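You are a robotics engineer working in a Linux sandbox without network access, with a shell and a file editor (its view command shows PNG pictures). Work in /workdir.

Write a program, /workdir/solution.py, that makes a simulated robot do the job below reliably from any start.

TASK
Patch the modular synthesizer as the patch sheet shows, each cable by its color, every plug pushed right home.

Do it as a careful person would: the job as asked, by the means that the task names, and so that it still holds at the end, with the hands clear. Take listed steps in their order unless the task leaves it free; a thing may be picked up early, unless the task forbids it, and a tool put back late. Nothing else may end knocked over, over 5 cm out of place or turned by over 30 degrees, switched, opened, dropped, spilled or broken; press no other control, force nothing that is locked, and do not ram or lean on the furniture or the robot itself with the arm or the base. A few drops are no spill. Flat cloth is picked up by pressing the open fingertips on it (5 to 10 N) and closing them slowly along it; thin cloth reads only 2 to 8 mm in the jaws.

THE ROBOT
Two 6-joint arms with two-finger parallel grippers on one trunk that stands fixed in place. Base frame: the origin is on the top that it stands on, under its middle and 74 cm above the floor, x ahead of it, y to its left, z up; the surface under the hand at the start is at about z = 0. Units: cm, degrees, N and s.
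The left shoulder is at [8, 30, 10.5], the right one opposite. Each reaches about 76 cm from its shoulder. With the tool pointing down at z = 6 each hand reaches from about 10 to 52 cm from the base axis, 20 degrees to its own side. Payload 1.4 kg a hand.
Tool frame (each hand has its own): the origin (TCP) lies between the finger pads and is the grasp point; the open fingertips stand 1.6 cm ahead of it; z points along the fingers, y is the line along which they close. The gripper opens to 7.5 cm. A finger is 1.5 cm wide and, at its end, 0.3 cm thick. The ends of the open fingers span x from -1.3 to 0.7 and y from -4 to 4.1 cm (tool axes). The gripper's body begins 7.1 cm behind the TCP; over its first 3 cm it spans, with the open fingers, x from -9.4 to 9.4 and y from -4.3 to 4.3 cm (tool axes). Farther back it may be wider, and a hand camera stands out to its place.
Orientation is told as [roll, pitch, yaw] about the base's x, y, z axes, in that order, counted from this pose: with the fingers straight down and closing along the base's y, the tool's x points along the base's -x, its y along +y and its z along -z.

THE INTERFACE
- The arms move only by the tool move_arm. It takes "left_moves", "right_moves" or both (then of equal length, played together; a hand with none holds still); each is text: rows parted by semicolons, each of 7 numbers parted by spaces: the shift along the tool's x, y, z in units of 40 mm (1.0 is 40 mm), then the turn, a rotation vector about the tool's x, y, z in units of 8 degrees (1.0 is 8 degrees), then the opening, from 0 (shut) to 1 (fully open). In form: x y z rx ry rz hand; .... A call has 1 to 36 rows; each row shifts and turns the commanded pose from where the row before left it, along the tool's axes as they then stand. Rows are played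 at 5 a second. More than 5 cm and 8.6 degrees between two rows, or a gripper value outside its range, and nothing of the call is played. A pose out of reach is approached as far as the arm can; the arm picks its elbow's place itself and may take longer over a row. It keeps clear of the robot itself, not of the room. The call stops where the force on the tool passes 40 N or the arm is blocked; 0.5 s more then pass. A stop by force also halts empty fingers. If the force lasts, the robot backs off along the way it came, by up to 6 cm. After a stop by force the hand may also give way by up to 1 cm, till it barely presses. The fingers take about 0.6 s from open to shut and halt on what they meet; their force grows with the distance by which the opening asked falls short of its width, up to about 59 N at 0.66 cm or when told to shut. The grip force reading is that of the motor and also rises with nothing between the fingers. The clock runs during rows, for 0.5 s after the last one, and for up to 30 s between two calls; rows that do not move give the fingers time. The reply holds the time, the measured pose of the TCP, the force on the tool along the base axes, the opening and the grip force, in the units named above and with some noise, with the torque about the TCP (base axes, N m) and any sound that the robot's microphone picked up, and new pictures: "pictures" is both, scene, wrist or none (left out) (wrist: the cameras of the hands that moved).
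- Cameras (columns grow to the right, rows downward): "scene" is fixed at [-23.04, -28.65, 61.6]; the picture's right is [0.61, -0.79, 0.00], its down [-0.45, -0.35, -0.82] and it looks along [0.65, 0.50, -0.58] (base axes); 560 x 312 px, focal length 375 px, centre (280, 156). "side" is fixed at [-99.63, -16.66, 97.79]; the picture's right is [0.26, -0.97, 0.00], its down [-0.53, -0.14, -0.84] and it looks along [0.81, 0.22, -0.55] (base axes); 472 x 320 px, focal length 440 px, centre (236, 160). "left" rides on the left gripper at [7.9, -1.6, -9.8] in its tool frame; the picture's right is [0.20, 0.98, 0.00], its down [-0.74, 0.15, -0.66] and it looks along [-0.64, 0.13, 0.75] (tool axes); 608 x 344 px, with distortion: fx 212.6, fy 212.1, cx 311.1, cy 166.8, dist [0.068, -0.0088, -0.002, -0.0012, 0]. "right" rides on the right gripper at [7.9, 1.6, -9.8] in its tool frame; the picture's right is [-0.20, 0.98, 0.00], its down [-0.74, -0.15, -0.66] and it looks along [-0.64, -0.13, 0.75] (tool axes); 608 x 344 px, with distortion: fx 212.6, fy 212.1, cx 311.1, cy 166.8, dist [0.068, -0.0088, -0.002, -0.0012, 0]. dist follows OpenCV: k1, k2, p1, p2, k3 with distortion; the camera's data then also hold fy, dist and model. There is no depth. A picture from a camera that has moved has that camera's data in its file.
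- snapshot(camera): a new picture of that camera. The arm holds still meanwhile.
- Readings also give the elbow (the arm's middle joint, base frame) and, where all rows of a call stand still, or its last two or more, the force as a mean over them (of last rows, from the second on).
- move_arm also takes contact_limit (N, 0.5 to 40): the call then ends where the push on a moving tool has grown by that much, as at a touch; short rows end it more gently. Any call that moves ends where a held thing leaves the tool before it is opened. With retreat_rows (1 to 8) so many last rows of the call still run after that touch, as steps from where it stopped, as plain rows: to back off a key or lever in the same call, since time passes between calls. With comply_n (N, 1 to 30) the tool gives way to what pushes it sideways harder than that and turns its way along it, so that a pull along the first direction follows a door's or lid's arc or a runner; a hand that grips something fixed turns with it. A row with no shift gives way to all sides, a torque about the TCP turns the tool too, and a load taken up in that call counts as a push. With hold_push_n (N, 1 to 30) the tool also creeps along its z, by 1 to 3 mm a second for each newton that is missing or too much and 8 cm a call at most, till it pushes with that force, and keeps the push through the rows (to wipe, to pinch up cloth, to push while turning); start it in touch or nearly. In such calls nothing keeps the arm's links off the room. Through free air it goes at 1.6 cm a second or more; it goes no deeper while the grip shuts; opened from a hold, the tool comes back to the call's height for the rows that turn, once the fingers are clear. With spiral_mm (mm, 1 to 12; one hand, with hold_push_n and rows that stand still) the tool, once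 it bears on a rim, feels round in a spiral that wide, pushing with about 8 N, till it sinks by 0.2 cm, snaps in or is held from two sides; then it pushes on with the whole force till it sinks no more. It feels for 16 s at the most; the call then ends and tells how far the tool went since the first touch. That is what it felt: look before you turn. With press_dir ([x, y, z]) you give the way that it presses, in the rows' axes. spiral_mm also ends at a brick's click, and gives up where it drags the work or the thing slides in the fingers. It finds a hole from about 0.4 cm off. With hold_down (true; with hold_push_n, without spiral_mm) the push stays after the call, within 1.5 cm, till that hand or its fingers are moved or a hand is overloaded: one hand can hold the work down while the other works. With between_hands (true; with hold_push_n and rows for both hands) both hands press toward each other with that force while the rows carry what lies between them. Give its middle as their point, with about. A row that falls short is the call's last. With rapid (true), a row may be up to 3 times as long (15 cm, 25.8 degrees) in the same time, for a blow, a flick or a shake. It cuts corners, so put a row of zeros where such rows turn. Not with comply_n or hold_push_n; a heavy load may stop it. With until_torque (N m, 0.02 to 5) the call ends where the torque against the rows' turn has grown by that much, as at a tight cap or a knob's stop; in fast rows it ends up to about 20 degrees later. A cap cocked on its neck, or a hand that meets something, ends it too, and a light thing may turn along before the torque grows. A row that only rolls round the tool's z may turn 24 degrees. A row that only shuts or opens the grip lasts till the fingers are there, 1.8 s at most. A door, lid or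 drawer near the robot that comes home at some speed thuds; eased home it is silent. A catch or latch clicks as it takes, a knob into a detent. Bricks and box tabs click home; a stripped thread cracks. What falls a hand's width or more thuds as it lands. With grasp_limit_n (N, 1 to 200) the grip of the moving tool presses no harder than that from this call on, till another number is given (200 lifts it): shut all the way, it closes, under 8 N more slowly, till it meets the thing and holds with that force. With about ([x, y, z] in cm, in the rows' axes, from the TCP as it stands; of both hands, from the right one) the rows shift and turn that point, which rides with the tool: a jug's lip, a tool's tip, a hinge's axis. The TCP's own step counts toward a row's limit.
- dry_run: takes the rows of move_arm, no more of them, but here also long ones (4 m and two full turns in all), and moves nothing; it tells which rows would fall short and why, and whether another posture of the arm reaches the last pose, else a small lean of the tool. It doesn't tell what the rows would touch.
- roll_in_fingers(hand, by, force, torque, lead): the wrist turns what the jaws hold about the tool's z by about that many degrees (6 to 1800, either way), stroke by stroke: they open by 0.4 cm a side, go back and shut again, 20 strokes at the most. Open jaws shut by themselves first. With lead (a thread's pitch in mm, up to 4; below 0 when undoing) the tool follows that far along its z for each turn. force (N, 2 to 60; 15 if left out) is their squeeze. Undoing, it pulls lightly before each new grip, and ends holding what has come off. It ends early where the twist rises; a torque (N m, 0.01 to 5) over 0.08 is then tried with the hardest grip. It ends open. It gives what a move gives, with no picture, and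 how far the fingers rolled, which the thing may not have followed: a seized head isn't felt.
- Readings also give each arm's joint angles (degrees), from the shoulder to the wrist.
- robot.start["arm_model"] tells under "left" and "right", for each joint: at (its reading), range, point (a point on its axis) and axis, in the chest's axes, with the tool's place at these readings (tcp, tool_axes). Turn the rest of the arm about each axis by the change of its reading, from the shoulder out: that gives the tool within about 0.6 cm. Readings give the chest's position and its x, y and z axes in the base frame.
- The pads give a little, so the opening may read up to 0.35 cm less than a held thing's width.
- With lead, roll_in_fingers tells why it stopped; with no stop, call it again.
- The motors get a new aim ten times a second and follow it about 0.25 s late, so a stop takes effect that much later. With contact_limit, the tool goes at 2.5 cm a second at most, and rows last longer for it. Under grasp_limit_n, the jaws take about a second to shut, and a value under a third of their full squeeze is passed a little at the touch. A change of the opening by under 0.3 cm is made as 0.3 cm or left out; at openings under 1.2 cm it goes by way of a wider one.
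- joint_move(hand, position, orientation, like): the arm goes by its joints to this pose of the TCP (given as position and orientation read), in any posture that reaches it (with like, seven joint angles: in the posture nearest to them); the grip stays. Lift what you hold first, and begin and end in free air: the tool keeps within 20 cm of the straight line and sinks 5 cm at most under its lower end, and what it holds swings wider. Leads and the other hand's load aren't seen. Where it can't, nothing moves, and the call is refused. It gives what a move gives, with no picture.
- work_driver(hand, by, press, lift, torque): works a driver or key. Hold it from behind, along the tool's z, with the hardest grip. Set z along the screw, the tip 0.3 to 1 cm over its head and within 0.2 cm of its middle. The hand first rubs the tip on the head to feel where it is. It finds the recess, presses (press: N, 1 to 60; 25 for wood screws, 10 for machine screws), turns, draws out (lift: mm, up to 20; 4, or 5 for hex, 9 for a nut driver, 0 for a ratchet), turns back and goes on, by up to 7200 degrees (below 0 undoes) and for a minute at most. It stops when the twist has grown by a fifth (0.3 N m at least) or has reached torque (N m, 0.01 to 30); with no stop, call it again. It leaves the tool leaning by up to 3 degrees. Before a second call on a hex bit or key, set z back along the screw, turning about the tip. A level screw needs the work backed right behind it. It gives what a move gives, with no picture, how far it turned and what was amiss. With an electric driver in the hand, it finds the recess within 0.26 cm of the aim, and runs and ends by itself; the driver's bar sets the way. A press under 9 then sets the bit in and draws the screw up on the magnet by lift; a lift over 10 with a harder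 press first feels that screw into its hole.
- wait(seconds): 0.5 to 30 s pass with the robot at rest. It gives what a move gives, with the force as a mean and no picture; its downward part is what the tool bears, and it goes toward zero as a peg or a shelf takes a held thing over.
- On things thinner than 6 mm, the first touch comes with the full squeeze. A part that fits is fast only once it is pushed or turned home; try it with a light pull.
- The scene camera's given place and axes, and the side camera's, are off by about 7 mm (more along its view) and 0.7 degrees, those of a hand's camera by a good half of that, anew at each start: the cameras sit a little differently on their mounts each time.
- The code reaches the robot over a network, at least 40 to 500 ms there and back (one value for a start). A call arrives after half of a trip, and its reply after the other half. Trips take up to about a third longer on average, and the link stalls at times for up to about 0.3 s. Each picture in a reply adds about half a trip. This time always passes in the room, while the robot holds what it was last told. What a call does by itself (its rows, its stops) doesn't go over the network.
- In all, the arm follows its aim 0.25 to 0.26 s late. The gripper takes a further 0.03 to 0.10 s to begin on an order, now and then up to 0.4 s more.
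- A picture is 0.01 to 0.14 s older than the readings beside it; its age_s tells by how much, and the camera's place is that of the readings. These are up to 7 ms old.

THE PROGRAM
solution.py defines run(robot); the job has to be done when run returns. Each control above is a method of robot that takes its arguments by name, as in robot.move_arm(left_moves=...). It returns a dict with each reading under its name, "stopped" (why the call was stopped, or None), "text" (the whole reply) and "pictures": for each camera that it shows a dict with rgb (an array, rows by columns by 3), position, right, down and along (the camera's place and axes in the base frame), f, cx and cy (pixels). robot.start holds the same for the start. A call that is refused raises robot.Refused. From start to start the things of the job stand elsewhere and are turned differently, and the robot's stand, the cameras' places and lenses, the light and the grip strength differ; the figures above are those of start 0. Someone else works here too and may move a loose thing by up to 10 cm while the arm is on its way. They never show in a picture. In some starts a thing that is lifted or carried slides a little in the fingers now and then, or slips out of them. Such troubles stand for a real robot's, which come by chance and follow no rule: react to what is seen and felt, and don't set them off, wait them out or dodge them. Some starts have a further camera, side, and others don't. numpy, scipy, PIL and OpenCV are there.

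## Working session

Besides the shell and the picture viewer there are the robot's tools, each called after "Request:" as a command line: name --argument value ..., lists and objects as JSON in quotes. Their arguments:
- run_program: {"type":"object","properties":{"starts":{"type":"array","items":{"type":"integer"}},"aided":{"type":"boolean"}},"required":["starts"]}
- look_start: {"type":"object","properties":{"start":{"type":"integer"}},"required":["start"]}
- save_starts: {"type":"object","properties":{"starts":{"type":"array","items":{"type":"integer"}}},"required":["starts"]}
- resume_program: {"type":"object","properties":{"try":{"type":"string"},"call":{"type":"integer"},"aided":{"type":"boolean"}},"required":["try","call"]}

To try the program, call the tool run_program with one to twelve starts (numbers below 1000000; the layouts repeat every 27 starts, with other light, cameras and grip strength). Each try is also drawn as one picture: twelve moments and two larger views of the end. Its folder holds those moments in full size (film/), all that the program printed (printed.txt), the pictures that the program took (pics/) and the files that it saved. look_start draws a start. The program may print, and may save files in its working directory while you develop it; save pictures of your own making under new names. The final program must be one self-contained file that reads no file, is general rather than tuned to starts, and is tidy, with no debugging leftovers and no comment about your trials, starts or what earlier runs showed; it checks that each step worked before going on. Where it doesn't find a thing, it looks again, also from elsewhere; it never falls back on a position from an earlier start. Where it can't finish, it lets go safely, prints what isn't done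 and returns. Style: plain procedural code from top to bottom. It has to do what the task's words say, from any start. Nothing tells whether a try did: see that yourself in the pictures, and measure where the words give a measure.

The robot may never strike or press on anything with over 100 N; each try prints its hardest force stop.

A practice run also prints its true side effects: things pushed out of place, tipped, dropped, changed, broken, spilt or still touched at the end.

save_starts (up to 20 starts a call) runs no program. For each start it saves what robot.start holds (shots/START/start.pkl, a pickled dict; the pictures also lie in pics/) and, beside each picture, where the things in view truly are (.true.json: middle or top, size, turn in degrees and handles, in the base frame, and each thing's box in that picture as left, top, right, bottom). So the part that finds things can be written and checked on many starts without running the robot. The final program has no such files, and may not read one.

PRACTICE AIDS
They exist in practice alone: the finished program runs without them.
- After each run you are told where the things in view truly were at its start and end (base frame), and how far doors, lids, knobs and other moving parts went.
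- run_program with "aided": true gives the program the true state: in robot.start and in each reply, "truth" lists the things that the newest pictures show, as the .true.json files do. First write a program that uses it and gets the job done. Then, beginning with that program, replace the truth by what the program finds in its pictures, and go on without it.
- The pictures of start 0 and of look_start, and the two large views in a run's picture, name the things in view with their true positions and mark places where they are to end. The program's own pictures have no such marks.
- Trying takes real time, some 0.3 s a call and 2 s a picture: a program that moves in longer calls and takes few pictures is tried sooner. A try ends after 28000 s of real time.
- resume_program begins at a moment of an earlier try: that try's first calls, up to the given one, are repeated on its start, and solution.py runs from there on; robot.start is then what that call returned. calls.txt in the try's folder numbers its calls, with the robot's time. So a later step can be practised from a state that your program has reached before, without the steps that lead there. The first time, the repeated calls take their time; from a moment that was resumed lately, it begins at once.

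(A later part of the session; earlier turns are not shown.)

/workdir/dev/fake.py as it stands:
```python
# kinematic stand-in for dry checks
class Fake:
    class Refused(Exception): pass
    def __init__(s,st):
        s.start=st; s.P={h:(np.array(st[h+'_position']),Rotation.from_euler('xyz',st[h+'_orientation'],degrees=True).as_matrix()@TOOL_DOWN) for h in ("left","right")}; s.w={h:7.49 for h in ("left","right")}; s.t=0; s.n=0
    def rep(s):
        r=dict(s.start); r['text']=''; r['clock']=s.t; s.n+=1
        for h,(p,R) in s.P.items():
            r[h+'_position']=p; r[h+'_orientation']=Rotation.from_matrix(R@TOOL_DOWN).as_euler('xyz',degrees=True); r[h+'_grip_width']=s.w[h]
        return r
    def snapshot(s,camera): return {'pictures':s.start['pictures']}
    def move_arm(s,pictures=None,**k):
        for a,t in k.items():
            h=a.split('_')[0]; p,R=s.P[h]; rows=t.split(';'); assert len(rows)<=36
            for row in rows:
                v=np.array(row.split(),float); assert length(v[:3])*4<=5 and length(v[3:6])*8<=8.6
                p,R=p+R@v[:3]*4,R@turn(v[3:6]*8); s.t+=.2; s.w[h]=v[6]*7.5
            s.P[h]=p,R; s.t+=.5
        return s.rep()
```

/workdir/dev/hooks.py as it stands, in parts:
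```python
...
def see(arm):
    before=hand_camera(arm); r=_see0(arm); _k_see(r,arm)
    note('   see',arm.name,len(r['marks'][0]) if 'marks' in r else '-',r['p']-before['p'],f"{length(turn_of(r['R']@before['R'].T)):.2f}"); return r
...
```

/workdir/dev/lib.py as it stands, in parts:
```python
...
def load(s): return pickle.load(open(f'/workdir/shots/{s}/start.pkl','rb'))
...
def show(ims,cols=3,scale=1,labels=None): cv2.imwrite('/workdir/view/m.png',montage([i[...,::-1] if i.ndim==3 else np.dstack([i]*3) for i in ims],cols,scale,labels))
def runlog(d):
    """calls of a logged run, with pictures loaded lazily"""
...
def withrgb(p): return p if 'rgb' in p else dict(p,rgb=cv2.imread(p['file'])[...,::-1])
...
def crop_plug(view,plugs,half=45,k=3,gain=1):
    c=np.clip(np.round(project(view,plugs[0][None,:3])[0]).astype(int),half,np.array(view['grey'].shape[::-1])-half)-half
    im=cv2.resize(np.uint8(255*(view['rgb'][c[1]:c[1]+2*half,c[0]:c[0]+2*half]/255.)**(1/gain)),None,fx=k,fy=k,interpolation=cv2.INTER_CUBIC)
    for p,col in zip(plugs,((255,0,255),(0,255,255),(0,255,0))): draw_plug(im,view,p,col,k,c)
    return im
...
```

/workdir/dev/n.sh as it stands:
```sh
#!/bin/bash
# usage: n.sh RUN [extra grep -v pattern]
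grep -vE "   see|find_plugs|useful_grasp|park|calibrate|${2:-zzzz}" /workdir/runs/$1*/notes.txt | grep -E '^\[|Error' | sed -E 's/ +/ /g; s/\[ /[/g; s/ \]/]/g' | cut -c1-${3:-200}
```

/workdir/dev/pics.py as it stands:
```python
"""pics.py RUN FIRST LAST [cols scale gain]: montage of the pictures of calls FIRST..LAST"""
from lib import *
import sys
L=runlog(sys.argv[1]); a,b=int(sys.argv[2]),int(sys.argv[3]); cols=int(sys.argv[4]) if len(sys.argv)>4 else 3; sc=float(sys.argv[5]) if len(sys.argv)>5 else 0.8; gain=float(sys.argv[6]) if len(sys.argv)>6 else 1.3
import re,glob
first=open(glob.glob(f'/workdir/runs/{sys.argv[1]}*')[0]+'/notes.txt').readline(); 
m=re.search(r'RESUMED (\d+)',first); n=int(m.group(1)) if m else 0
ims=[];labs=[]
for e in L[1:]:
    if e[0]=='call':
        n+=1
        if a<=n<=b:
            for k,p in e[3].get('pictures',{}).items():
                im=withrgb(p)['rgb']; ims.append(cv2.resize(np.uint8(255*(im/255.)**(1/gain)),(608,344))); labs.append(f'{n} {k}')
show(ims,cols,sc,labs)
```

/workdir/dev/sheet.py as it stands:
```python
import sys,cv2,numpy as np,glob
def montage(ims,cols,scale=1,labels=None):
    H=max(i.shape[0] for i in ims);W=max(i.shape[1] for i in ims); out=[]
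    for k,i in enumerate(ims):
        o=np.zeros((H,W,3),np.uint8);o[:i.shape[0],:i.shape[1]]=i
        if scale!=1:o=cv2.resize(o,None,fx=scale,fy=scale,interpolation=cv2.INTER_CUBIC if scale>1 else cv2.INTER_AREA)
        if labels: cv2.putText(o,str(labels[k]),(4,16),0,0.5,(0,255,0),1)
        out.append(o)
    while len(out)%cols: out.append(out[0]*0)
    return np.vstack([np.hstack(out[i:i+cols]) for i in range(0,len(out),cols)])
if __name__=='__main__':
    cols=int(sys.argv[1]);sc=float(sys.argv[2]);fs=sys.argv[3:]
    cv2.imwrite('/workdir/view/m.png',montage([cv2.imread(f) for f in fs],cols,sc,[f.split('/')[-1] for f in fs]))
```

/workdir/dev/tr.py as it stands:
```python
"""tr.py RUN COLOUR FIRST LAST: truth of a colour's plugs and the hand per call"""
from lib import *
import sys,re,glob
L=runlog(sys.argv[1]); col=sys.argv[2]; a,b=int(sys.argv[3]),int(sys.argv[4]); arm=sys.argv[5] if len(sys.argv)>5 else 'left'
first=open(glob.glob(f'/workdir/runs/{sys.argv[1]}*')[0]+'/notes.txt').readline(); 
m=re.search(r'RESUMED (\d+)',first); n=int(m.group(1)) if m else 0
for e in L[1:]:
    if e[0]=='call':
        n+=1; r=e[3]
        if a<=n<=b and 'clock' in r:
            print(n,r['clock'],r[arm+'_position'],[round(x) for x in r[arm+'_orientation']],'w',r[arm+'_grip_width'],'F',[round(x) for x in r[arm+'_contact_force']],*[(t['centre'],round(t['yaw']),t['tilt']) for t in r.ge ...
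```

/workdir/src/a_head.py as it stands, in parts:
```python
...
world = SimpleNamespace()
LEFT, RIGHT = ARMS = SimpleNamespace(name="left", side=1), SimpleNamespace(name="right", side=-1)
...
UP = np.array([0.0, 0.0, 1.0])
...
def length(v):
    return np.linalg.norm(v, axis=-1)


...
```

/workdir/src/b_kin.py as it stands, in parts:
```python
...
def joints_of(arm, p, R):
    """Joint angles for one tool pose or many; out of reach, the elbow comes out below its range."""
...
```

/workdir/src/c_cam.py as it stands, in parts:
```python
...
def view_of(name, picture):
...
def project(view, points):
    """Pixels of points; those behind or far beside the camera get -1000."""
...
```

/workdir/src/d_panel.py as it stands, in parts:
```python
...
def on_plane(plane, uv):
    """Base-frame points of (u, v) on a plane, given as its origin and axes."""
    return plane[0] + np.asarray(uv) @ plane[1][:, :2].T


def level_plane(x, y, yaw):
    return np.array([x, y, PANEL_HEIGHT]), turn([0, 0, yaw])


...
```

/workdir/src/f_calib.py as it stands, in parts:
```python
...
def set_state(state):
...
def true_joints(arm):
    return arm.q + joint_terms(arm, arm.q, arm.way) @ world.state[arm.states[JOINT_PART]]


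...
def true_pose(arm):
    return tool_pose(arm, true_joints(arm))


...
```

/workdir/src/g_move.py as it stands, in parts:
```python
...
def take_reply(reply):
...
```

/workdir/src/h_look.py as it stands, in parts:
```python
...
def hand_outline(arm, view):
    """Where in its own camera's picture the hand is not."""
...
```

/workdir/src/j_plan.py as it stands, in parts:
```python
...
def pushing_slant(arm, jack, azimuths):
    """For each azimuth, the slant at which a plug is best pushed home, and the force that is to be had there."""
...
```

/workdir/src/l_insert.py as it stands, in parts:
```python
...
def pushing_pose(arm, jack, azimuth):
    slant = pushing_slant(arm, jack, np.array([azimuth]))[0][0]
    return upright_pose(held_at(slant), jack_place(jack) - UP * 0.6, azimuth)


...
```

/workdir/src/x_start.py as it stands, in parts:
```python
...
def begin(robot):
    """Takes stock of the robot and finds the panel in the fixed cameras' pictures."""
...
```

```bash
cd /workdir && dev/n.sh 030 "fit_held|refit_plug|>>|push_in|regrip|heard snap|plug_in.*None" 170
```

```text
[19 t72] read_sheet [] -> [[yellow [[out 0] [in 2]]] [red [[out 2] [in 4]]] [green [[out 1] [in 6]]] [blue [[out 4] [in 8]]] [white [[out 6] [in 9]]]]
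[23 t87] locate [yellow] -> [[[19.8 22.67 0.6 -0.84 -0.54 0.] [21.88 19.44 0.6 -0.84 -0.55 0.]] [view+ view-]] [([20.1, 22.3, 0.6], -58.0, 90), ([22.1, 19.1, 0.6], -58.0,
[29 t100] take [<left s56 t34 c2.5 [19.8 22.67 0.6 -0.84 -0.54 0.]> yellow] -> None [-0.24 -0. 1.51 0.81 0. 0.59] 1.1
[31 t108] carry [left [out 0]] -> -16.36 [([45.3, 18.3, 11.2], -106.0, 1), ([23.0, 17.8, 0.7], 103.0, 85)]
[34 t114] set_down [left [45.72 19.64 5.] -16.36] -> [45.75 19.46 4.98] rel [0.07 0.84 -0.02] [([46.0, 19.1, 7.6], -106.0, 1)]
[38 t126] set_down [left [45.39 18.69 4.98] -16.36] -> [45.69 18.6 4.62] rel [0.26 -0. -0.38] [([45.9, 18.1, 7.2], -107.0, 2)]
[38 t126] insert [left [out 0]] -> -16.36
[51 t157] connect [yellow [out 0]] -> True
[54 t170] locate [yellow] -> [[[23.29 18.26 0.6 -0.97 -0.24 0.]] [view- view+]] [([45.9, 18.2, 6.2], -108.0, 1), ([23.6, 17.9, 0.7], 101.0, 87)]
[60 t184] take [<left s56 t35 c3.6 [23.29 18.26 0.6 -0.97 -0.24 0.]> yellow] -> None [-0.25 0. 1.66 0.82 0. 0.58] 1.1
[61 t189] carry [left [in 2]] -> -24.36 [([45.9, 18.2, 6.2], -108.0, 1), ([49.2, 10.8, 11.9], 35.0, 0)]
[65 t197] set_down [left [49.71 11.94 5.] -24.36] -> [49.62 11.88 4.96] rel [-0.08 0.91 -0.04] [([49.7, 11.5, 7.6], 35.0, 2)]
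[69 t209] set_down [left [49.25 11.05 4.96] -24.36] -> [49.58 11.07 4.96] rel [0.24 0.15 -0.04] [([49.6, 10.8, 7.5], 36.0, 2)]
[73 t222] set_down [left [49.29 11.04 4.96] -24.36] -> [49.54 11.11 4.99] rel [0.19 0.17 -0.01] [([49.6, 10.7, 7.5], 35.0, 1)]
[77 t235] set_down [left [49.03 11.15 4.96] -24.36] -> [49.44 11.17 4.94] rel [0.08 0.19 -0.06] [([49.4, 10.9, 7.6], 36.0, 2)]
[80 t246] set_down [left [49.07 11.13 4.96] -24.36] -> [49.45 11.4 4.93] rel [-0.01 0.4 -0.07] [([49.5, 11.0, 7.6], 36.0, 2)]
[84 t259] set_down [left [49.65 10.87 4.96] -24.36] -> [49.68 10.91 4.57] rel [0.4 0.04 -0.43] [([49.7, 10.5, 7.1], 36.0, 2)]
[84 t259] insert [left [in 2]] -> -24.36
[97 t290] connect [yellow [in 2]] -> True
[100 t299] locate [red] -> [[[25.2 40.57 0.6 -0.99 -0.14 0.] [24.63 44.28 0.6 -0.99 -0.16 0.]] [view- view+]] [([25.3, 43.8, 0.6], -82.0, 90), ([25.8, 40.0, 0.6], -82.0, 
[106 t312] take [<left s61 t29 c3.4 [25.2 40.57 0.6 -0.99 -0.14 0.]> red] -> None [0.06 0. 1.39 0.87 0. 0.5] 1.1
[108 t319] carry [left [out 2]] -> -24.36 [([34.9, 27.3, 0.9], 54.0, 73), ([45.7, 10.9, 11.5], -113.0, 1)]
[111 t325] set_down [left [45.81 11.97 5.] -24.36] -> [45.94 11.99 5.1] rel [0.11 1.07 0.1] [([46.2, 11.4, 7.6], -114.0, 2)]
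[117 t341] set_down [left [45.24 11.13 5.1] -24.36] -> [45.54 11.11 5.01] rel [0.11 0.11 0.01] [([45.8, 10.7, 7.5], -113.0, 2)]
[122 t355] set_down [left [45.02 11.23 5.1] -24.36] -> [45.4 11.24 5.06] rel [-0.07 0.17 0.06] [([45.6, 10.9, 7.6], -112.0, 2)]
[127 t370] set_down [left [45.09 11.19 5.1] -24.36] -> [45.54 11.15 5.07] rel [0.09 0.15 0.07] [([45.7, 10.8, 7.5], -114.0, 2)]
[132 t384] set_down [left [44.8 11.32 5.1] -24.36] -> [45.13 11.44 5.1] rel [-0.4 0.24 0.1] [([45.4, 10.9, 7.6], -113.0, 2)]
[137 t398] set_down [left [45.64 10.94 5.1] -24.36] -> [45.55 11.15 4.36] rel [0.11 0.15 -0.64] [([45.9, 10.6, 6.8], -113.0, 4)]
[137 t398] insert [left [out 2]] -> -24.36
[148 t424] connect [red [out 2]] -> True
[150 t432] locate [red] -> [[[35.07 27.79 0.96 -0.56 0.8 -0.22]] [view+ view-]] [([35.3, 27.5, 0.9], 36.0, 74), ([45.8, 10.6, 6.2], -109.0, 1)]
[156 t445] take [<left s61 t32 c4.2 [35.07 27.79 0.96 -0.56 0.8 -0.22]> red] -> None [-0.24 -0. 1.96 0.87 -0. 0.5] 1.07
[157 t450] carry [left [in 4]] -> -32.36 [([49.0, 3.3, 11.8], 33.0, 3), ([45.8, 10.6, 6.2], -109.0, 1)]
[160 t457] set_down [left [49.78 4.26 5.] -32.36] -> [49.9 4.22 5.06] rel [0.12 1.04 0.06] [([49.7, 4.0, 7.6], 33.0, 3)]
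[165 t471] set_down [left [49.1 3.5 5.06] -32.36] -> [49.38 3.8 5.06] rel [-0.1 0.4 0.06] [([49.3, 3.5, 7.6], 32.0, 3)]
[171 t487] set_down [left [49.31 3.37 5.06] -32.36] -> [49.68 3.28 4.63] rel [0.44 0.12 -0.37] [([49.4, 3.0, 7.1], 32.0, 3)]
[171 t487] insert [left [in 4]] -> -32.36
[181 t512] connect [red [in 4]] -> True
[186 t526] locate [green] -> [[[35.17 23.2 1.16 -0.91 0.15 -0.38] [33.35 19.45 0.6 -0.95 -0.31 0.]] [view- view+]] [([35.5, 22.8, 1.1], 36.0, 66), ([33.7, 19.0, 0.7], 114
[191 t541] take [<left s80 t14 c2.1 [35.17 23.2 1.16 -0.91 0.15 -0.38]> green] -> None [0.32 -0. 0.68 0.98 -0. 0.17] 1.05
[195 t549] lay_down [left dict [view- view+]] -> None [21.5 23. 0.6] [([23.5, 22.7, 0.6], 87.0, 90), ([24.0, 17.6, 0.8], -144.0, 97)]
[197 t557] locate [green] -> [[[23.26 23.01 0.6 -1. 0.09 0.] [23.81 17.92 0.6 -0.97 -0.26 0.]] [view- view-]] [([23.5, 22.7, 0.6], 87.0, 90), ([24.0, 17.6, 0.8], -144.0, 
[203 t571] take [<left s61 t29 c2.5 [23.81 17.92 0.6 -0.97 -0.26 0.]> green] -> None [-0.01 -0. 1.36 0.87 0. 0.5] 1.05
[205 t578] carry [left [out 1]] -> -16.36 [([25.7, 21.7, 0.8], 72.0, 82), ([45.4, 14.8, 11.3], -15.0, 7)]
[208 t584] set_down [left [45.7 16.04 5.] -16.36] -> [46.08 15.94 5.08] rel [0.38 1.03 0.08] [([46.1, 15.5, 7.5], -15.0, 7)]
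[212 t596] set_down [left [45.26 15.12 5.08] -16.36] -> [45.83 15.44 5.12] rel [0.29 0.46 0.12] [([45.9, 15.0, 7.5], -14.0, 7)]
[218 t612] set_down [left [45.37 15.09 5.08] -16.36] -> [45.79 15.07 5.15] rel [0.36 0.1 0.15] [([45.8, 14.7, 7.5], -14.0, 7)]
[222 t625] set_down [left [45.03 15.19 5.08] -16.36] -> [45.56 15.42 5.14] rel [0.04 0.37 0.14] [([45.5, 15.0, 7.5], -14.0, 7)]
[228 t641] set_down [left [45.1 15.17 5.08] -16.36] -> [45.52 15.35 5.16] rel [0.02 0.29 0.16] [([45.6, 15.0, 7.5], -14.0, 8)]
[232 t654] set_down [left [44.83 15.25 5.08] -16.36] -> [45.21 15.37 5.15] rel [-0.28 0.22 0.15] [([45.2, 14.9, 7.5], -14.0, 8)]
[236 t666] set_down [left [44.87 15.24 5.08] -16.36] -> [45.17 15.38 5.12] rel [-0.33 0.22 0.12] [([45.2, 14.9, 7.5], -14.0, 9)]
[240 t679] set_down [left [44.6 15.32 5.08] -16.36] -> [44.89 15.43 5.14] rel [-0.61 0.19 0.14] [([45.0, 15.1, 7.5], -14.0, 9)]
[246 t694] set_down [left [45.26 15.12 5.08] -16.36] -> [45.6 15.36 5.13] rel [0.09 0.32 0.13] [([45.6, 14.9, 7.5], -13.0, 9)]
[250 t707] set_down [left [45.91 14.93 5.08] -16.36] -> [46.17 14.98 4.82] rel [0.75 0.13 -0.18] [([46.2, 14.6, 7.2], -14.0, 10)]
[250 t707] insert [left [out 1]] -> -16.36
[264 t740] plug_in [green [out 1]] RAISED the plug did not snap home
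[267 t746] back_off [[out 1]] -> None
[278 t768] plug_in [green [out 1]] RAISED the plug did not snap home
[281 t774] back_off [[out 1]] -> None
[291 t794] connect [green [out 1]] -> True
[294 t805] locate [green] -> [[[25.81 22.02 1.07 -1. -0.07 -0.05]] [view- view-]] [([26.1, 22.0, 0.7], 61.0, 84), ([45.9, 14.6, 6.2], -7.0, 2)]
[299 t818] take [<left s56 t32 c2.2 [25.81 22.02 1.07 -1. -0.07 -0.05]> green] -> None [0.07 0. 1.2 0.82 0. 0.57] 1.05
[300 t824] carry [left [in 6]] -> -32.36 [([49.6, -4.4, 11.2], -18.0, 5), ([45.9, 14.6, 6.2], -7.0, 1)]
[303 t830] set_down [left [49.74 -3.36 5.] -32.36] -> [49.88 -3.31 5.06] rel [0.1 1.13 0.06] [([50.5, -3.9, 7.5], -18.0, 5)]
[307 t843] set_down [left [49.06 -4.12 5.06] -32.36] -> [49.05 -4.1 4.7] rel [-0.18 0.01 -0.3] [([49.6, -4.8, 7.2], -19.0, 6)]
[307 t843] insert [left [in 6]] -> -32.36
[314 t860] plug_in [green [in 6]] RAISED the plug has fallen out
[317 t865] back_off [[in 6]] -> None
[338 t954] locate [green] RAISED found no loose green plug
[338 t954] plug_in [green [in 6]] RAISED found no loose green plug
[340 t956] back_off [[in 6]] -> None
[362 t1053] locate [green] RAISED found no loose green plug
[362 t1053] plug_in [green [in 6]] RAISED found no loose green plug
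[365 t1058] back_off [[in 6]] -> None
[386 t1154] locate [green] RAISED found no loose green plug
[386 t1154] plug_in [green [in 6]] RAISED found no loose green plug
[388 t1156] back_off [[in 6]] -> None
[408 t1244] locate [green] RAISED found no loose green plug
[408 t1244] plug_in [green [in 6]] RAISED found no loose green plug
[411 t1249] back_off [[in 6]] -> None
[427 t1316] locate [green] RAISED found no loose green plug
[427 t1316] plug_in [green [in 6]] RAISED found no loose green plug
[430 t1321] back_off [[in 6]] -> None
[430 t1321] connect [green [in 6]] -> False
[434 t1335] locate [blue] -> [[[41.78 -31.67 0.6 -0.92 -0.4 0.] [43.3 -35.13 0.6 -0.93 -0.38 0.]] [view- view-]] [([41.4, -32.0, 0.6], -67.0, 90), ([42.9, -35.5, 0.6], -6
[440 t1352] take [<right s90 t0 c1.8 [43.3 -35.13 0.6 -0.93 -0.38 0.]> blue] -> None [0.52 0. 0.95 1. -0. -0.] 1.05
[444 t1362] lay_down [right dict [view- view-]] -> None [21.5 -42. 0.6] [([26.4, -29.0, 0.6], -123.0, 90), ([21.2, -42.0, 0.6], -83.0, 90)]
[446 t1368] locate [blue] -> [[[21.75 -42.03 0.6 -0.99 -0.13 0.]] [view+ view-]] [([26.4, -29.0, 0.6], -123.0, 90), ([21.2, -42.0, 0.6], -83.0, 90)]
[452 t1382] take [<right s56 t34 c3.3 [21.75 -42.03 0.6 -0.99 -0.13 0.]> blue] -> None [-0.15 -0. 1.34 0.81 0. 0.58] 1.1
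[454 t1390] carry [right [out 4]] -> 39.64 [([28.9, 5.4, 1.0], -89.0, 70), ([45.7, 2.3, 11.5], -51.0, 1)]
[457 t1396] set_down [right [44.71 4.21 5.] 39.64] -> [44.62 4.37 5.06] rel [0.06 1.18 0.06] [([44.9, 3.9, 7.6], -50.0, 2)]
[460 t1407] set_down [right [45.25 3.35 5.06] 39.64] -> [45.46 3.48 4.63] rel [0.12 -0.04 -0.37] [([45.7, 3.0, 7.1], -50.0, 2)]
[460 t1407] insert [right [out 4]] -> 39.64
[473 t1437] connect [blue [out 4]] -> True
[475 t1442] locate [blue] -> [[[29.16 5.68 1.15 -0.94 -0.24 -0.23]] [view+ view+]] [([29.2, 5.3, 0.9], -88.0, 71), ([45.7, 3.0, 6.2], -50.0, 1)]
[481 t1464] take [<left s56 t22 c0.2 [29.16 5.68 1.15 -0.94 -0.24 -0.23]> blue] -> None [0.28 0. 1.25 0.83 0. 0.56] 1.07
[482 t1468] carry [left [in 8]] -> -16.36 [([49.3, -12.5, 12.6], -131.0, 4), ([45.6, 3.0, 6.2], -50.0, 0)]
[488 t1479] set_down [left [49.43 -10.87 5.] -16.36] -> [49.47 -10.93 5.04] rel [0.05 0.96 0.04] [([49.9, -11.4, 7.5], -131.0, 5)]
[494 t1495] set_down [left [49.03 -11.79 5.04] -16.36] -> [49.07 -11.81 4.7] rel [-0.09 -0.01 -0.3] [([49.5, -12.3, 7.1], -131.0, 5)]
[494 t1495] insert [left [in 8]] -> -16.36
[504 t1515] STOP stopped in row 7 (left hand): the arm was blocked; the commanded pose is now the measured one []
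[508 t1524] plug_in [blue [in 8]] RAISED the plug did not snap home
[510 t1527] back_off [[in 8]] RAISED a pose is out of reach
[520 t1556] connect [blue [in 8]] -> True
[530 t1599] locate [white] -> [[[26.8 -15.85 0.6 -0.96 -0.26 0.] [25.92 -12.4 0.6 -0.98 -0.19 0.]] [view+ view+]] [([25.7, -12.7, 0.6], -79.0, 90), ([26.6, -16.2, 0.6], -
[536 t1613] take [<right s90 t0 c1.8 [26.8 -15.85 0.6 -0.96 -0.26 0.]> white] -> None [0.16 0. 0.98 1. -0. 0.02] 1.05
[540 t1621] lay_down [right dict [view+ view+]] -> None [19. -19.5 0.6] [([23.5, -11.0, 0.6], -94.0, 90), ([18.7, -19.9, 0.6], -73.0, 90)]
[542 t1627] locate [white] -> [[[18.88 -19.56 1.11 -0.95 -0.31 -0.06]] [view- view-]] [([23.5, -11.0, 0.6], -94.0, 90), ([18.7, -19.9, 0.6], -73.0, 90)]
[547 t1640] take [<right s56 t31 c0.6 [18.88 -19.56 1.11 -0.95 -0.31 -0.06]> white] -> None [0.26 0. 1.07 0.83 -0. 0.56] 1.05
[549 t1647] carry [right [out 6]] -> 31.64 [([36.5, -4.4, 1.1], -77.0, 66), ([45.7, -4.6, 11.6], -59.0, 5)]
[552 t1653] set_down [right [44.78 -3.33 5.] 31.64] -> [44.91 -3.48 4.84] rel [0.04 0.81 -0.16] [([45.4, -3.7, 7.5], -59.0, 5)]
[555 t1664] set_down [right [45.33 -4.17 4.84] 31.64] -> [45.26 -4.25 4.62] rel [-0.07 -0.04 -0.38] [([45.7, -4.4, 7.1], -58.0, 6)]
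[561 t1680] set_down [right [45.5 -4.06 4.84] 31.64] -> [45.91 -3.51 5.03] rel [0.88 0.23 0.03] [([46.3, -3.7, 7.5], -58.0, 4)]
[567 t1696] set_down [right [45.63 -3.98 4.84] 31.64] -> [45.95 -3.72 4.89] rel [0.8 0.04 -0.11] [([46.4, -4.0, 7.5], -58.0, 6)]
[572 t1710] set_down [right [45.73 -3.92 4.84] 31.64] -> [44.62 -3.53 3.15] rel [-0.18 0.92 -1.85] [([45.2, -3.7, 7.5], -56.0, 8)]
[576 t1724] set_down [right [45.39 -4.13 4.84] 31.64] -> [44.32 -4.12 3.] rel [-0.77 0.61 -2.] [([44.9, -4.1, 7.5], -57.0, 10)]
[581 t1739] set_down [right [45.77 -3.9 4.84] 31.64] -> [45.37 -4.2 3.72] rel [0.05 -0.06 -1.28] [([46.0, -4.5, 7.2], -59.0, 12)]
[581 t1739] insert [right [out 6]] -> 31.64
[594 t1770] plug_in [white [out 6]] RAISED a pose is out of reach
[596 t1772] back_off [[out 6]] RAISED a pose is out of reach
[604 t1790] STOP stopped in row 7 (right hand): the arm was blocked; the commanded pose is now the measured one []
[608 t1798] plug_in [white [out 6]] RAISED the plug did not snap home
[611 t1804] back_off [[out 6]] -> None
[620 t1822] connect [white [out 6]] -> True
[622 t1829] locate [white] -> [[[36.91 -4.57 1.87 -0.86 -0.17 -0.49]] [view+ view+]] [([37.1, -4.9, 1.4], -84.0, 59), ([45.5, -4.6, 6.2], -55.0, 1)]
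[627 t1846] take [<right s61 t0 c2.5 [36.91 -4.57 1.87 -0.86 -0.17 -0.49]> white] -> None [0.84 -0. 1.37 0.89 -0. 0.46] 1.05
[628 t1850] carry [right [in 9]] -> 15.64 [([48.9, -15.8, 11.6], -84.0, 0), ([45.5, -4.6, 6.2], -59.0, 1)]
[634 t1861] set_down [right [48.86 -14.46 5.] 15.64] -> [48.49 -14.59 3.58] rel [-0.4 0.97 -1.42] [([48.8, -14.8, 7.6], -84.0, 2)]
[640 t1877] set_down [right [49.04 -15.45 3.58] 15.64] -> [49.9 -14.98 4.38] rel [0.86 0.23 -0.62] [([50.0, -15.4, 7.6], -85.0, 2)]
[646 t1892] set_down [right [49.2 -15.41 3.58] 15.64] -> [50.56 -15. 4.67] rel [1.49 0.07 -0.33] [([50.2, -15.5, 7.4], -85.0, 21)]
[652 t1909] set_down [right [48.81 -15.52 3.58] 15.64] -> [50.15 -15.3 4.41] rel [1.01 -0.15 -0.59] [([49.7, -15.8, 7.3], -84.0, 28)]
[657 t1923] set_down [right [49.31 -15.38 3.58] 15.64] -> [50.3 -14.99 4.37] rel [1.24 0.07 -0.63] [([49.8, -15.5, 7.1], -83.0, 36)]
[661 t1936] set_down [right [48.93 -15.48 3.58] 15.64] -> [49.12 -14.77 3.41] rel [0.21 0.62 -1.59] [([48.6, -15.4, 6.9], -81.0, 44)]
[667 t1952] set_down [right [49.47 -15.33 3.58] 15.64] -> [48.33 -14.58 1.76] rel [-0.47 1.07 -3.24] [([48.0, -15.2, 6.6], -80.0, 52)]
[673 t1968] set_down [right [49. -15.46 3.58] 15.64] -> [47.75 -14.59 1.8] rel [-0.96 1.31 -3.2] [([47.6, -15.5, 6.6], -79.0, 54)]
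[679 t1985] set_down [right [49.58 -15.3 3.58] 15.64] -> [47.87 -15.11 1.01] rel [-1.07 0.73 -3.99] [([47.9, -16.0, 6.5], -80.0, 55)]
[684 t2000] set_down [right [49.04 -15.45 3.58] 15.64] -> [47.13 -15.57 0.79] rel [-1.92 0.56 -4.21] [([47.4, -16.9, 6.5], -81.0, 57)]
[688 t2013] set_down [right [48.74 -15.54 3.58] 15.64] -> [46.91 -15.59 0.76] rel [-2.14 0.61 -4.24] [([47.2, -17.0, 6.5], -81.0, 57)]
[688 t2013] insert [right [in 9]] RAISED the plug did not find the jack
[688 t2013] plug_in [white [in 9]] RAISED the plug did not find the jack
[693 t2028] lay_down [right dict] -> None [26.5 5.5 0.6] [([36.4, -2.1, 0.9], 179.0, 71), ([45.5, -4.6, 6.2], -56.0, 0)]
[693 t2028] back_off [[in 9]] -> None
[706 t2076] locate [white] -> [[[36.15 -1.89 1.26 0.46 0.82 -0.35]] [view+ view-]] [([36.4, -2.1, 0.9], 179.0, 71), ([45.5, -4.6, 6.2], -56.0, 0)]
[713 t2100] take [<right s44 t60 c5.4 [36.15 -1.89 1.26 0.46 0.82 -0.35]> white] -> None [0.01 -0. 1.64 0.69 -0. 0.72] 1.05
[714 t2105] carry [right [in 9]] -> 15.64 [([49.4, -16.0, 11.7], -97.0, 6), ([45.5, -4.6, 6.2], -56.0, 0)]
[717 t2111] set_down [right [48.86 -14.46 5.] 15.64] -> [48.86 -14.36 4.99] rel [0.02 1.1 -0.01] [([49.2, -14.7, 7.5], -97.0, 5)]
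[720 t2122] set_down [right [49.12 -15.43 4.99] 15.64] -> [49.14 -14.92 5.01] rel [0.14 0.48 0.01] [([49.4, -15.2, 7.5], -96.0, 4)]
[726 t2138] set_down [right [48.97 -15.47 4.99] 15.64] -> [48.96 -15.2 4.94] rel [-0.1 0.26 -0.06] [([49.3, -15.6, 7.5], -97.0, 3)]
[731 t2153] set_down [right [49.35 -15.37 4.99] 15.64] -> [49.61 -15.08 4.97] rel [0.55 0.23 -0.03] [([49.9, -15.4, 7.5], -97.0, 4)]
[734 t2164] set_down [right [49.12 -15.43 4.99] 15.64] -> [49.11 -15.41 4.98] rel [-0.01 0.02 -0.02] [([49.4, -15.7, 7.5], -97.0, 2)]
[739 t2178] set_down [right [49.39 -15.35 4.99] 15.64] -> [49.57 -15.11 4.95] rel [0.5 0.2 -0.05] [([49.8, -15.6, 7.6], -97.0, 1)]
[745 t2194] set_down [right [48.77 -15.53 4.99] 15.64] -> [48.74 -15.43 3.97] rel [-0.38 0.09 -1.03] [([49.2, -15.8, 7.2], -97.0, 2)]
[745 t2194] insert [right [in 9]] -> 15.64
[756 t2217] connect [white [in 9]] -> True
[777 t2297] locate [green] RAISED found no loose green plug
[777 t2297] plug_in [green [in 6]] RAISED found no loose green plug
[779 t2299] back_off [[in 6]] RAISED a pose is out of reach
[800 t2384] locate [green] RAISED found no loose green plug
[800 t2384] plug_in [green [in 6]] RAISED found no loose green plug
[802 t2386] back_off [[in 6]] -> None
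[824 t2484] locate [green] RAISED found no loose green plug
[824 t2484] plug_in [green [in 6]] RAISED found no loose green plug
[826 t2486] back_off [[in 6]] RAISED a pose is out of reach
[841 t2549] locate [green] RAISED found no loose green plug
[841 t2549] plug_in [green [in 6]] RAISED found no loose green plug
[843 t2552] back_off [[in 6]] -> None
[865 t2647] locate [green] RAISED found no loose green plug
[865 t2647] plug_in [green [in 6]] RAISED found no loose green plug
[867 t2649] back_off [[in 6]] -> None
[885 t2726] locate [green] RAISED found no loose green plug
[885 t2726] plug_in [green [in 6]] RAISED found no loose green plug
[887 t2728] back_off [[in 6]] -> None
[887 t2728] connect [green [in 6]] -> False
```

```bash
cd /workdir/dev; python3 tr.py 030 green 307 316 | sed -E 's/\(\[45.9, 14.6, 6.2\], -?[0-9]+, [0-9]\)//' | cut -c1-120;  python3 tr.py 030 green 250 291 | awk 'NR%2==1' | sed -E 's/\(\[2[0-9.]*, [^)]*\)//' | cut -c1-120; python3 pics.py 030 307 326 4 0.62 1.4
```

```text
307 842.8 [47.55, -5.23, 10.62] [-4, -60, -29] w 1.05 F [-1, 1, 0] ([49.6, -4.8, 7.2], -19, 6) 
308 845.8 [47.19, -5.28, 9.59] [-5, -59, -29] w 1.05 F [-3, 1, 11] ([49.6, -4.7, 6.8], -19, 6) 
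309 848.0 [47.11, -5.33, 9.48] [-5, -59, -29] w 1.05 F [-2, 2, 14] ([49.6, -4.7, 6.8], -19, 6) 
310 849.5 [47.44, -5.3, 10.27] [-4, -60, -30] w 1.05 F [1, 0, 1] ([49.6, -4.7, 6.8], -19, 6) 
311 850.8 [47.29, -5.46, 10.27] [-5, -60, -30] w 2.55 F [1, -1, -1] ([49.6, -4.6, 6.8], -21, 5) 
312 856.5 [47.72, -5.71, 10.25] [-3, -33, -31] w 2.55 F [-1, 1, -1] ([49.6, -4.7, 6.8], -19, 5) 
313 859.0 [47.82, -5.67, 10.13] [-2, -33, -31] w 2.55 F [-1, 0, 0] ([49.6, -4.7, 6.8], -19, 5) 
314 860.2 [47.66, -5.25, 10.06] [-2, -32, -31] w 0.0 F [-2, 2, 1] ([49.5, -4.7, 6.8], -29, 4) 
315 861.5 [47.65, -5.21, 10.08] [-2, -32, -31] w 0.0 F [-1, 1, 2] ([49.5, -4.7, 6.8], -29, 4) 
316 862.7 [47.44, -5.41, 10.05] [-2, -32, -31] w 2.6 F [-1, 0, 0] ([49.5, -4.7, 6.8], -28, 4) 
250 707.4 [44.6, 14.1, 10.41] [-7, -64, -11] w 1.05 F [-3, 1, 0]  ([46.2, 14.6, 7.2], -14, 10)
252 712.6 [44.26, 14.03, 9.64] [-7, -63, -11] w 1.05 F [-4, 1, 13]  ([46.2, 14.5, 7.1], -14, 10)
254 715.5 [44.59, 14.11, 10.28] [-7, -64, -11] w 2.55 F [0, 0, 0]  ([45.9, 14.6, 7.2], -11, 2)
256 724.5 [45.24, 13.75, 9.76] [-2, -30, -15] w 2.55 F [0, -1, 0]  ([46.2, 14.6, 7.1], -10, 10)
258 728.1 [45.16, 13.83, 9.14] [-1, -29, -15] w 1.07 F [-3, 1, 10]  ([46.1, 14.5, 7.0], -7, 7)
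260 732.6 [44.73, 13.78, 8.13] [-1, -27, -16] w 1.07 F [-3, 1, 23]  ([46.1, 14.5, 7.0], -7, 8)
262 736.6 [45.21, 13.69, 9.41] [-1, -29, -16] w 1.07 F [-2, 0, 5]  ([46.1, 14.5, 7.0], -7, 7)
264 740.5 [44.85, 13.88, 14.06] [-1, -29, -16] w 2.58 F [0, 0, 0]  ([46.0, 14.5, 7.0], -7, 5)
266 743.0 [44.86, 13.87, 14.05] [-1, -29, -16] w 2.58 F [0, 0, -1]  ([46.0, 14.5, 7.0], -7, 5)
268 747.6 [44.53, 14.14, 13.93] [-1, -29, -15] w 2.58 F [-2, 0, -1]  ([46.0, 14.5, 7.0], -7, 5)
270 752.3 [45.29, 13.81, 9.64] [-1, -30, -15] w 2.58 F [0, 0, 0]  ([46.0, 14.5, 7.0], -7, 5)
272 756.0 [45.17, 13.81, 9.06] [-1, -29, -15] w 1.07 F [-2, 0, 10]  ([46.0, 14.6, 6.8], -8, 5)
274 760.4 [44.78, 13.86, 8.03] [-1, -28, -16] w 1.07 F [-3, 1, 23]  ([46.0, 14.6, 6.8], -8, 5)
276 764.5 [45.26, 13.76, 9.3] [-1, -30, -16] w 1.07 F [-2, 1, 6]  ([46.0, 14.6, 6.8], -8, 5)
278 768.3 [44.82, 13.89, 14.06] [-1, -30, -16] w 2.58 F [-2, 1, -2]  ([45.9, 14.6, 6.8], -7, 2)
280 770.9 [44.85, 13.93, 14.08] [-1, -30, -16] w 2.58 F [-1, 0, 0]  ([45.9, 14.6, 6.8], -7, 2)
282 775.5 [44.52, 14.01, 14.64] [-2, -30, -16] w 2.58 F [-1, 0, -1]  ([45.9, 14.6, 6.8], -7, 2)
284 780.5 [45.18, 13.78, 9.61] [-2, -30, -15] w 2.58 F [-3, 1, -1]  ([45.9, 14.6, 6.8], -7, 3)
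286 784.1 [45.1, 13.76, 9.16] [-1, -29, -16] w 1.07 F [-4, 2, 11]  ([45.9, 14.6, 6.7], -8, 3)
288 788.5 [44.76, 13.77, 7.71] [-1, -26, -16] w 1.07 F [-2, 1, 22]  ([45.9, 14.6, 6.2], -7, 2)
290 791.4 [45.16, 13.76, 8.82] [-1, -28, -16] w 2.55 F [-2, 0, 2]  ([45.9, 14.6, 6.2], -7, 2)
```

View /workdir/view/m.png

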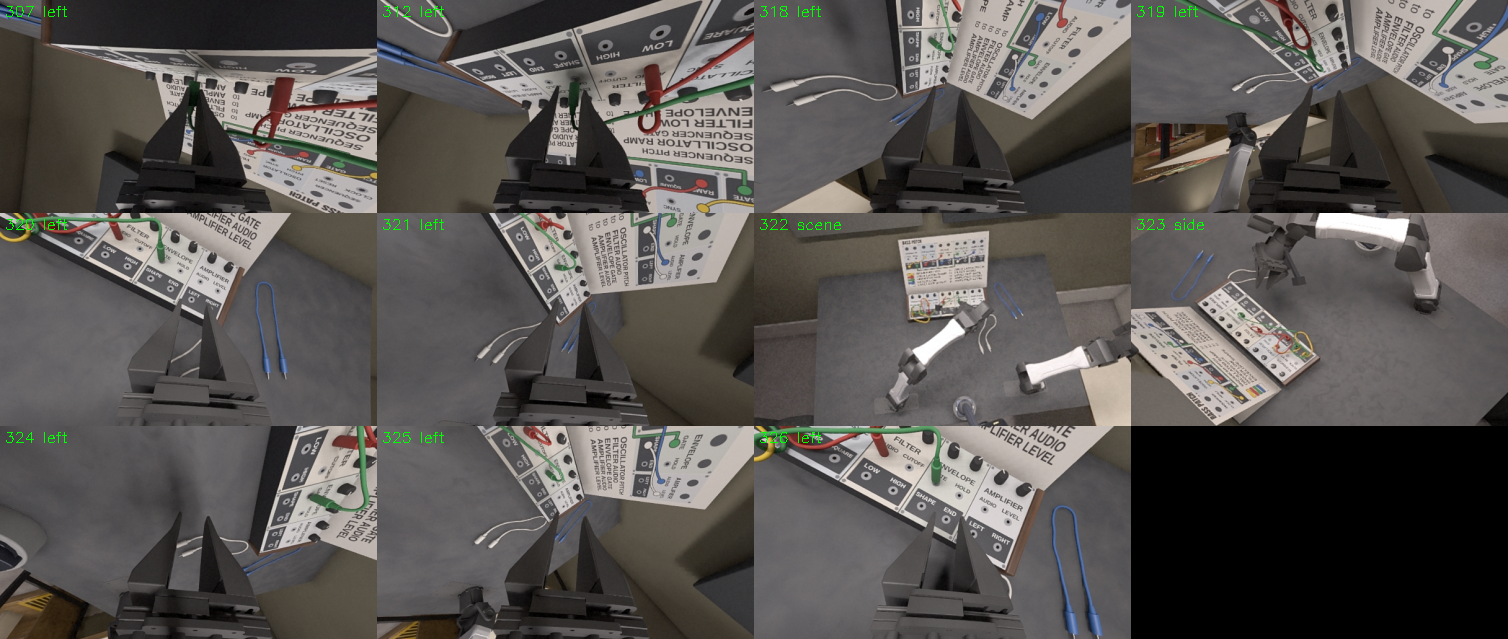

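```bash
cd /workdir/dev && grep -E "^\[(30[0-9]|31[0-4]) " ../runs/030*/notes.txt | grep -E "see|fit_held" | sed -E 's/ +/ /g' | cut -c1-110; cat > t19.py <<'E'
from lib import *
import sys,re,glob
def mine(st,c,syn):
    m=level_plane(*st[:3]); tr=level_plane(*syn['centre'][:2],syn['yaw'])
    return on_plane(m,((np.array(c)-tr[0])@tr[1])[:2])*[1,1,0]+UP*c[2]
name=sys.argv[1]; L=runlog(name); start=int(glob.glob(f'/workdir/runs/{name}*')[0].split('start')[-1])
syn=[t for t in L[0][1]['truth'] if 'synth' in t['name']][0]
n=0; last=None; had=False; pr=[int(x) for x in sys.argv[2:]]
for e in L[1:]:
    if e[0]=='call':
        n+=1
        if 'clock' in e[3]: last=e[3]
    elif e[0]=='keep' and e[1]=='see' and last:
        p,R=e[2]['pose']; st=e[2]['state']; h=e[2]['held']
        k=had+1 if h is not None else 0; had=k
        if (k==2 and not pr) or n in pr:
            for t in last['truth']:
                c=mine(st,t['centre'],syn)
                if 'plug' in t['name'] and length(c-p)<3.5:
                    loc=(c-p)@R
                    if h is None: print(n,t['name'],loc,p,c); continue
                    way=h[3:]; nrm=np.array([-way[2],0,way[0]]); d=loc-h[:3]-0.2*way
                    print(n,t['name'][:3],e[2]['arm'][0],'slant',round(np.degrees(np.arctan2(way[0],way[2]))),'w',e[2]['width'],'depth model %.2f true %.2f'%(h[:3]@nrm,loc@nrm),'along %.2f lat %.2f'%(d@way,d[1]),'tilt',t['tilt'],'marks',e[2]['marks'])
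E
python3 t19.py 030; python3 t19.py 030 312 256 255
```

```text
[300 t824] see left 10 [0.04 0.04 0.05] 0.18
[300 t824] fit_held [left view+ green] -> [[ 0.02 -0.09 1.17 0.82 -0. 0.57] 0.28] [([49.6, -4.4, 11.2], -18.0,
[301 t826] see left 18 [ 0.02 -0.01 0.05] 0.17
[301 t826] fit_held [left view+ green] -> [[ 0.02 -0.13 1.17 0.82 -0. 0.57] 0.28] [([50.5, -3.9, 8.5], -18.0, 
[303 t830] see left 17 [-0.04 -0.05 0.04] 0.15
[304 t832] see left 17 [ 0.01 -0.01 -0.05] 0.22
[304 t832] fit_held [left view+ green] -> [[ 0.01 -0.1 1.16 0.82 0.01 0.57] 0.26] [([49.8, -4.4, 7.5], -18.0, 
[307 t843] see left 16 [0.03 0.03 0.05] 0.08
[312 t856] see left 17 [-0.06 -0.11 0.03] 0.24
32 yel l slant 54 w 1.07 depth model 1.36 true 1.03 along 0.00 lat -0.05 tilt 0 marks True
62 yel l slant 55 w 1.1 depth model 1.50 true 0.99 along -0.08 lat -0.03 tilt 2 marks True
109 red l slant 60 w 1.1 depth model 1.16 true 1.01 along 0.04 lat -0.13 tilt 1 marks True
158 red l slant 60 w 1.07 depth model 1.78 true 1.23 along 0.03 lat -0.02 tilt 4 marks True
206 gre l slant 60 w 1.05 depth model 1.17 true 0.73 along 0.11 lat -0.12 tilt 6 marks True
301 gre l slant 56 w 1.05 depth model 0.95 true 1.23 along 0.04 lat 0.08 tilt 3 marks True
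455 blu r slant 55 w 1.1 depth model 1.18 true 1.04 along 0.07 lat 0.08 tilt 1 marks True
483 blu l slant 56 w 1.07 depth model 0.87 true 1.05 along 0.04 lat 0.12 tilt 4 marks True
550 whi r slant 56 w 1.05 depth model 0.74 true 0.96 along 0.04 lat 0.07 tilt 4 marks True
629 whi r slant 63 w 1.05 depth model 0.87 true 0.99 along -0.42 lat 0.05 tilt 2 marks False
715 whi r slant 44 w 1.07 depth model 1.08 true 1.30 along 0.01 lat 0.09 tilt 6 marks True
255 green plug [-0.1   0.24  1.86] [44.8  15.09  8.76] [45.68 15.07  7.1 ]
312 green plug [-0.47  0.46  2.27] [47.83 -3.78  8.61] [49.3  -4.19  6.8 ]
```

```bash
cd /workdir/dev && cat > t22.py <<'E'
from lib import *
L=runlog('030'); begin(Fake(L[0][1])); n=0
for e in L[1:]:
    if e[0]=='call':
        n+=1
        if 'clock' in e[3]:
            take_reply(dict(e[3],pictures={}))
            if n in (254,255,256,311,312,313,314): print(n,LEFT.q,len(e[2].get('left_moves','').split(';')),e[3]['left_contact_force'])
    elif e[0]=='keep' and n in (255,312):
        set_state(e[2]['state']); world.filled=e[2]['filled']; jack=('in',6) if n==312 else ('out',1); az=-32.36 if n==312 else -16.36
        p,R=pushing_pose(LEFT,jack,az); print('  want',p,joints_of(LEFT,p,R),'is',true_pose(LEFT)[0],true_joints(LEFT),pushing_slant(LEFT,jack,np.array([az])))
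E
python3 t22.py; python3 pics.py 030 311 313 1 1.5 1.6
```

```text
254 [-23.7   -4.52 136.89 -16.37  -4.79  -5.65] 1 [-0.1, -0.1, -0.3]
255 [-22.76  15.6   94.92  39.49  -1.98  -6.37] 30 [-0.3, 0.5, 0.3]
  want [44.88 15.23  8.36] [-22.14  16.89  94.37  45.26  -1.86  -5.5 ] is [44.8  15.09  8.76] [-22.27  16.43  94.12  45.62  -1.69  -5.72] (array([24]), array([30.24]))
256 [-22.65  15.87  95.01  39.15  -2.08  -6.37] 5 [0.5, -0.7, 0.0]
311 [-41.92  22.77 101.18  -3.7   -5.77  -6.14] 1 [0.8, -1.1, -0.6]
312 [-40.74  44.17  52.03  50.61  -2.74  -8.15] 24 [-1.3, 0.6, -0.7]
  want [48.7  -3.89  8.31] [-40.14  45.28  52.25  54.04  -3.22  -7.12] is [47.84 -3.77  8.61] [-40.38  45.14  51.32  56.67  -2.43  -7.4 ] (array([29]), array([23.08]))
313 [-40.71  44.05  52.59  50.    -2.95  -8.1 ] 6 [-1.3, 0.2, -0.4]
314 [-40.7   44.11  52.27  51.27  -3.66  -8.1 ] 1 [-1.6, 2.0, 1.4]
```

View /workdir/view/m.png

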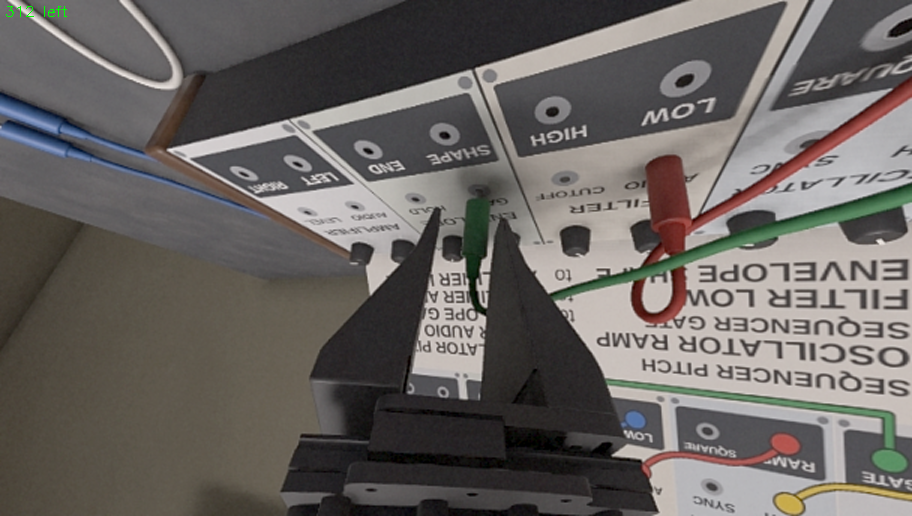

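```bash
cd /workdir/dev && cat > t22.py <<'E'
from lib import *
S=pickle.load(open(glob.glob('/workdir/runs/'+sys.argv[1]+'*')[0]+'/snaps.pkl','rb'))
for n in sorted(S):
    name,a,w,l,r=pickle.loads(S[n])
    if n>int(sys.argv[2]): break
    x=r if l['parked'] else l
    print(n,name[:4],x['name'][0],'mid',np.round(x['lag'].mean(0),1),'half',np.round(np.ptp(x['lag'],axis=0)/2,1))
E
python3 t22.py 030 640 | awk 'NR%1==0' | grep -v "plug" | head -30
```

```text
19 conn r mid [-0.2  0.1 -0.  -0.2  0.1  0. ] half [0.4 1.4 1.1 1.4 1.3 1.3]
29 inse l mid [-0.1  0.3 -0.3 -0.2 -0.2  0.1] half [0.3 1.  1.  1.5 1.1 1. ]
51 conn l mid [ 0.1 -0.  -0.2 -0.2 -0.1  0.1] half [0.6 1.4 1.4 1.7 1.  1. ]
60 inse l mid [ 0.1  0.1 -0.4 -0.3 -0.2 -0.2] half [0.6 1.2 1.3 1.4 1.1 1.1]
97 conn l mid [ 0.1  0.  -0.1 -0.7 -0.  -0. ] half [0.6 1.8 1.  1.3 0.9 0.8]
106 inse l mid [ 0.2 -0.  -0.1 -0.4  0.1  0.1] half [0.7 1.5 1.  1.3 1.1 1.1]
148 conn l mid [ 0.2 -0.2  0.1 -0.4 -0.2  0.1] half [0.6 1.6 1.  1.3 1.1 0.9]
156 inse l mid [ 0.2 -0.3  0.1 -0.3 -0.1 -0.1] half [0.4 1.4 1.1 1.5 1.  1.1]
181 conn l mid [ 0.  -0.3  0.  -0.4  0.1 -0. ] half [0.6 1.8 1.1 1.6 0.9 1.1]
203 inse l mid [ 0.2 -0.1  0.  -0.1  0.1  0.1] half [0.5 1.3 1.1 1.2 0.9 1.1]
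291 conn l mid [ 0.2 -0.1  0.3 -0.4  0.2  0.1] half [0.5 1.5 1.2 1.4 1.  0.9]
299 inse l mid [ 0.2 -0.2  0.3 -0.3  0.1  0.2] half [0.4 1.5 1.1 1.5 1.  1.1]
430 conn l mid [ 0.4  0.2 -0.1  0.1  0.1  0.1] half [0.4 1.1 1.  1.3 1.  0.9]
452 inse r mid [-0.2  0.   0.2 -0.2  0.   0.1] half [0.7 1.3 0.6 1.5 1.1 1.3]
473 conn r mid [-0.  -0.3  0.3 -0.4 -0.1  0.1] half [0.7 1.5 1.  1.7 1.1 1. ]
481 inse l mid [ 0.   0.3  0.2 -0.1  0.1  0.1] half [0.5 0.9 1.2 1.5 1.3 1. ]
520 conn r mid [ 0.1 -0.4  0.6 -0.4 -0.1  0.1] half [0.7 1.4 1.  1.3 1.  1.1]
547 inse r mid [ 0.4 -0.5  0.3 -0.  -0.2  0.1] half [0.5 1.  0.9 1.4 1.1 1.4]
620 conn r mid [ 0.1 -0.6  0.4 -0.4 -0.   0.1] half [0.7 1.9 1.  1.3 1.2 1.1]
627 inse r mid [ 0.  -0.1  0.1 -0.  -0.2 -0.1] half [0.6 2.  1.3 1.2 1.3 1.2]
```

```bash
cd /workdir/dev && cat > t23.py <<'E'
from lib import *
def mine(st,c,syn):
    m=level_plane(*st[:3]); tr=level_plane(*syn['centre'][:2],syn['yaw'])
    return on_plane(m,((np.array(c)-tr[0])@tr[1])[:2])*[1,1,0]+UP*c[2]
def seen(name):
    """yields (call, arm, view, keep, truth plugs in my frame) for each see()"""
    L=runlog(name); begin(Fake(L[0][1])); syn=[t for t in L[0][1].get('truth',[]) if 'synth' in t['name']]
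    n=0; last=None; pic={}
    for e in L[1:]:
        if e[0]=='call':
            n+=1; pic.update(e[3].get('pictures',{}))
            if 'clock' in e[3]: last=e[3]
        elif e[0]=='keep' and e[1]=='see':
            k=e[2]; arm=LEFT if k['arm']=='left' else RIGHT
            def get(k=k,arm=arm,p=pic[k['arm']],last=last):
                take_reply(dict(last,pictures={})); set_state(k['state']); world.filled=k['filled']; arm.held=k['held']
                v=dict(view_of(arm.name,withrgb(p)),p=k['p'],R=k['R']); v['free']=hand_outline(arm,v); return v
            yield n,arm,get,k,[(t['name'][:-5],mine(k['state'],t['centre'],syn[0]),t['tilt']) for t in last.get('truth',[]) if 'plug' in t['name']] if syn else []
if __name__=='__main__':
    ims=[];labs=[]
    for n,arm,get,k,T in seen('030'):
        if n in (549,550,555,556,561,567,586,594,620,628,629,634,714,715,720,745,750,756):
            v=get(); p=k['pose'][0]
            c=min((t for t in T if t[0]=='white'),key=lambda t:length(t[1]-p))[1]
            ims.append(crop_plug(v,[np.r_[c+UP*.2,0,0,-1]],50,2,1.5)); labs.append(str(n))
            x=np.clip(np.round(project(v,c[None]+UP*.2)[0]).astype(int),50,np.array([608,344])-50)-50
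            ims[-1]=cv2.resize(np.uint8(255*(v['rgb'][x[1]:x[1]+100,x[0]:x[0]+100]/255.)**(1/1.4)),None,fx=2.4,fy=2.4,interpolation=cv2.INTER_CUBIC)
    show(ims,6,1,labs)
E
python3 t23.py
```

```text
(no output)
```

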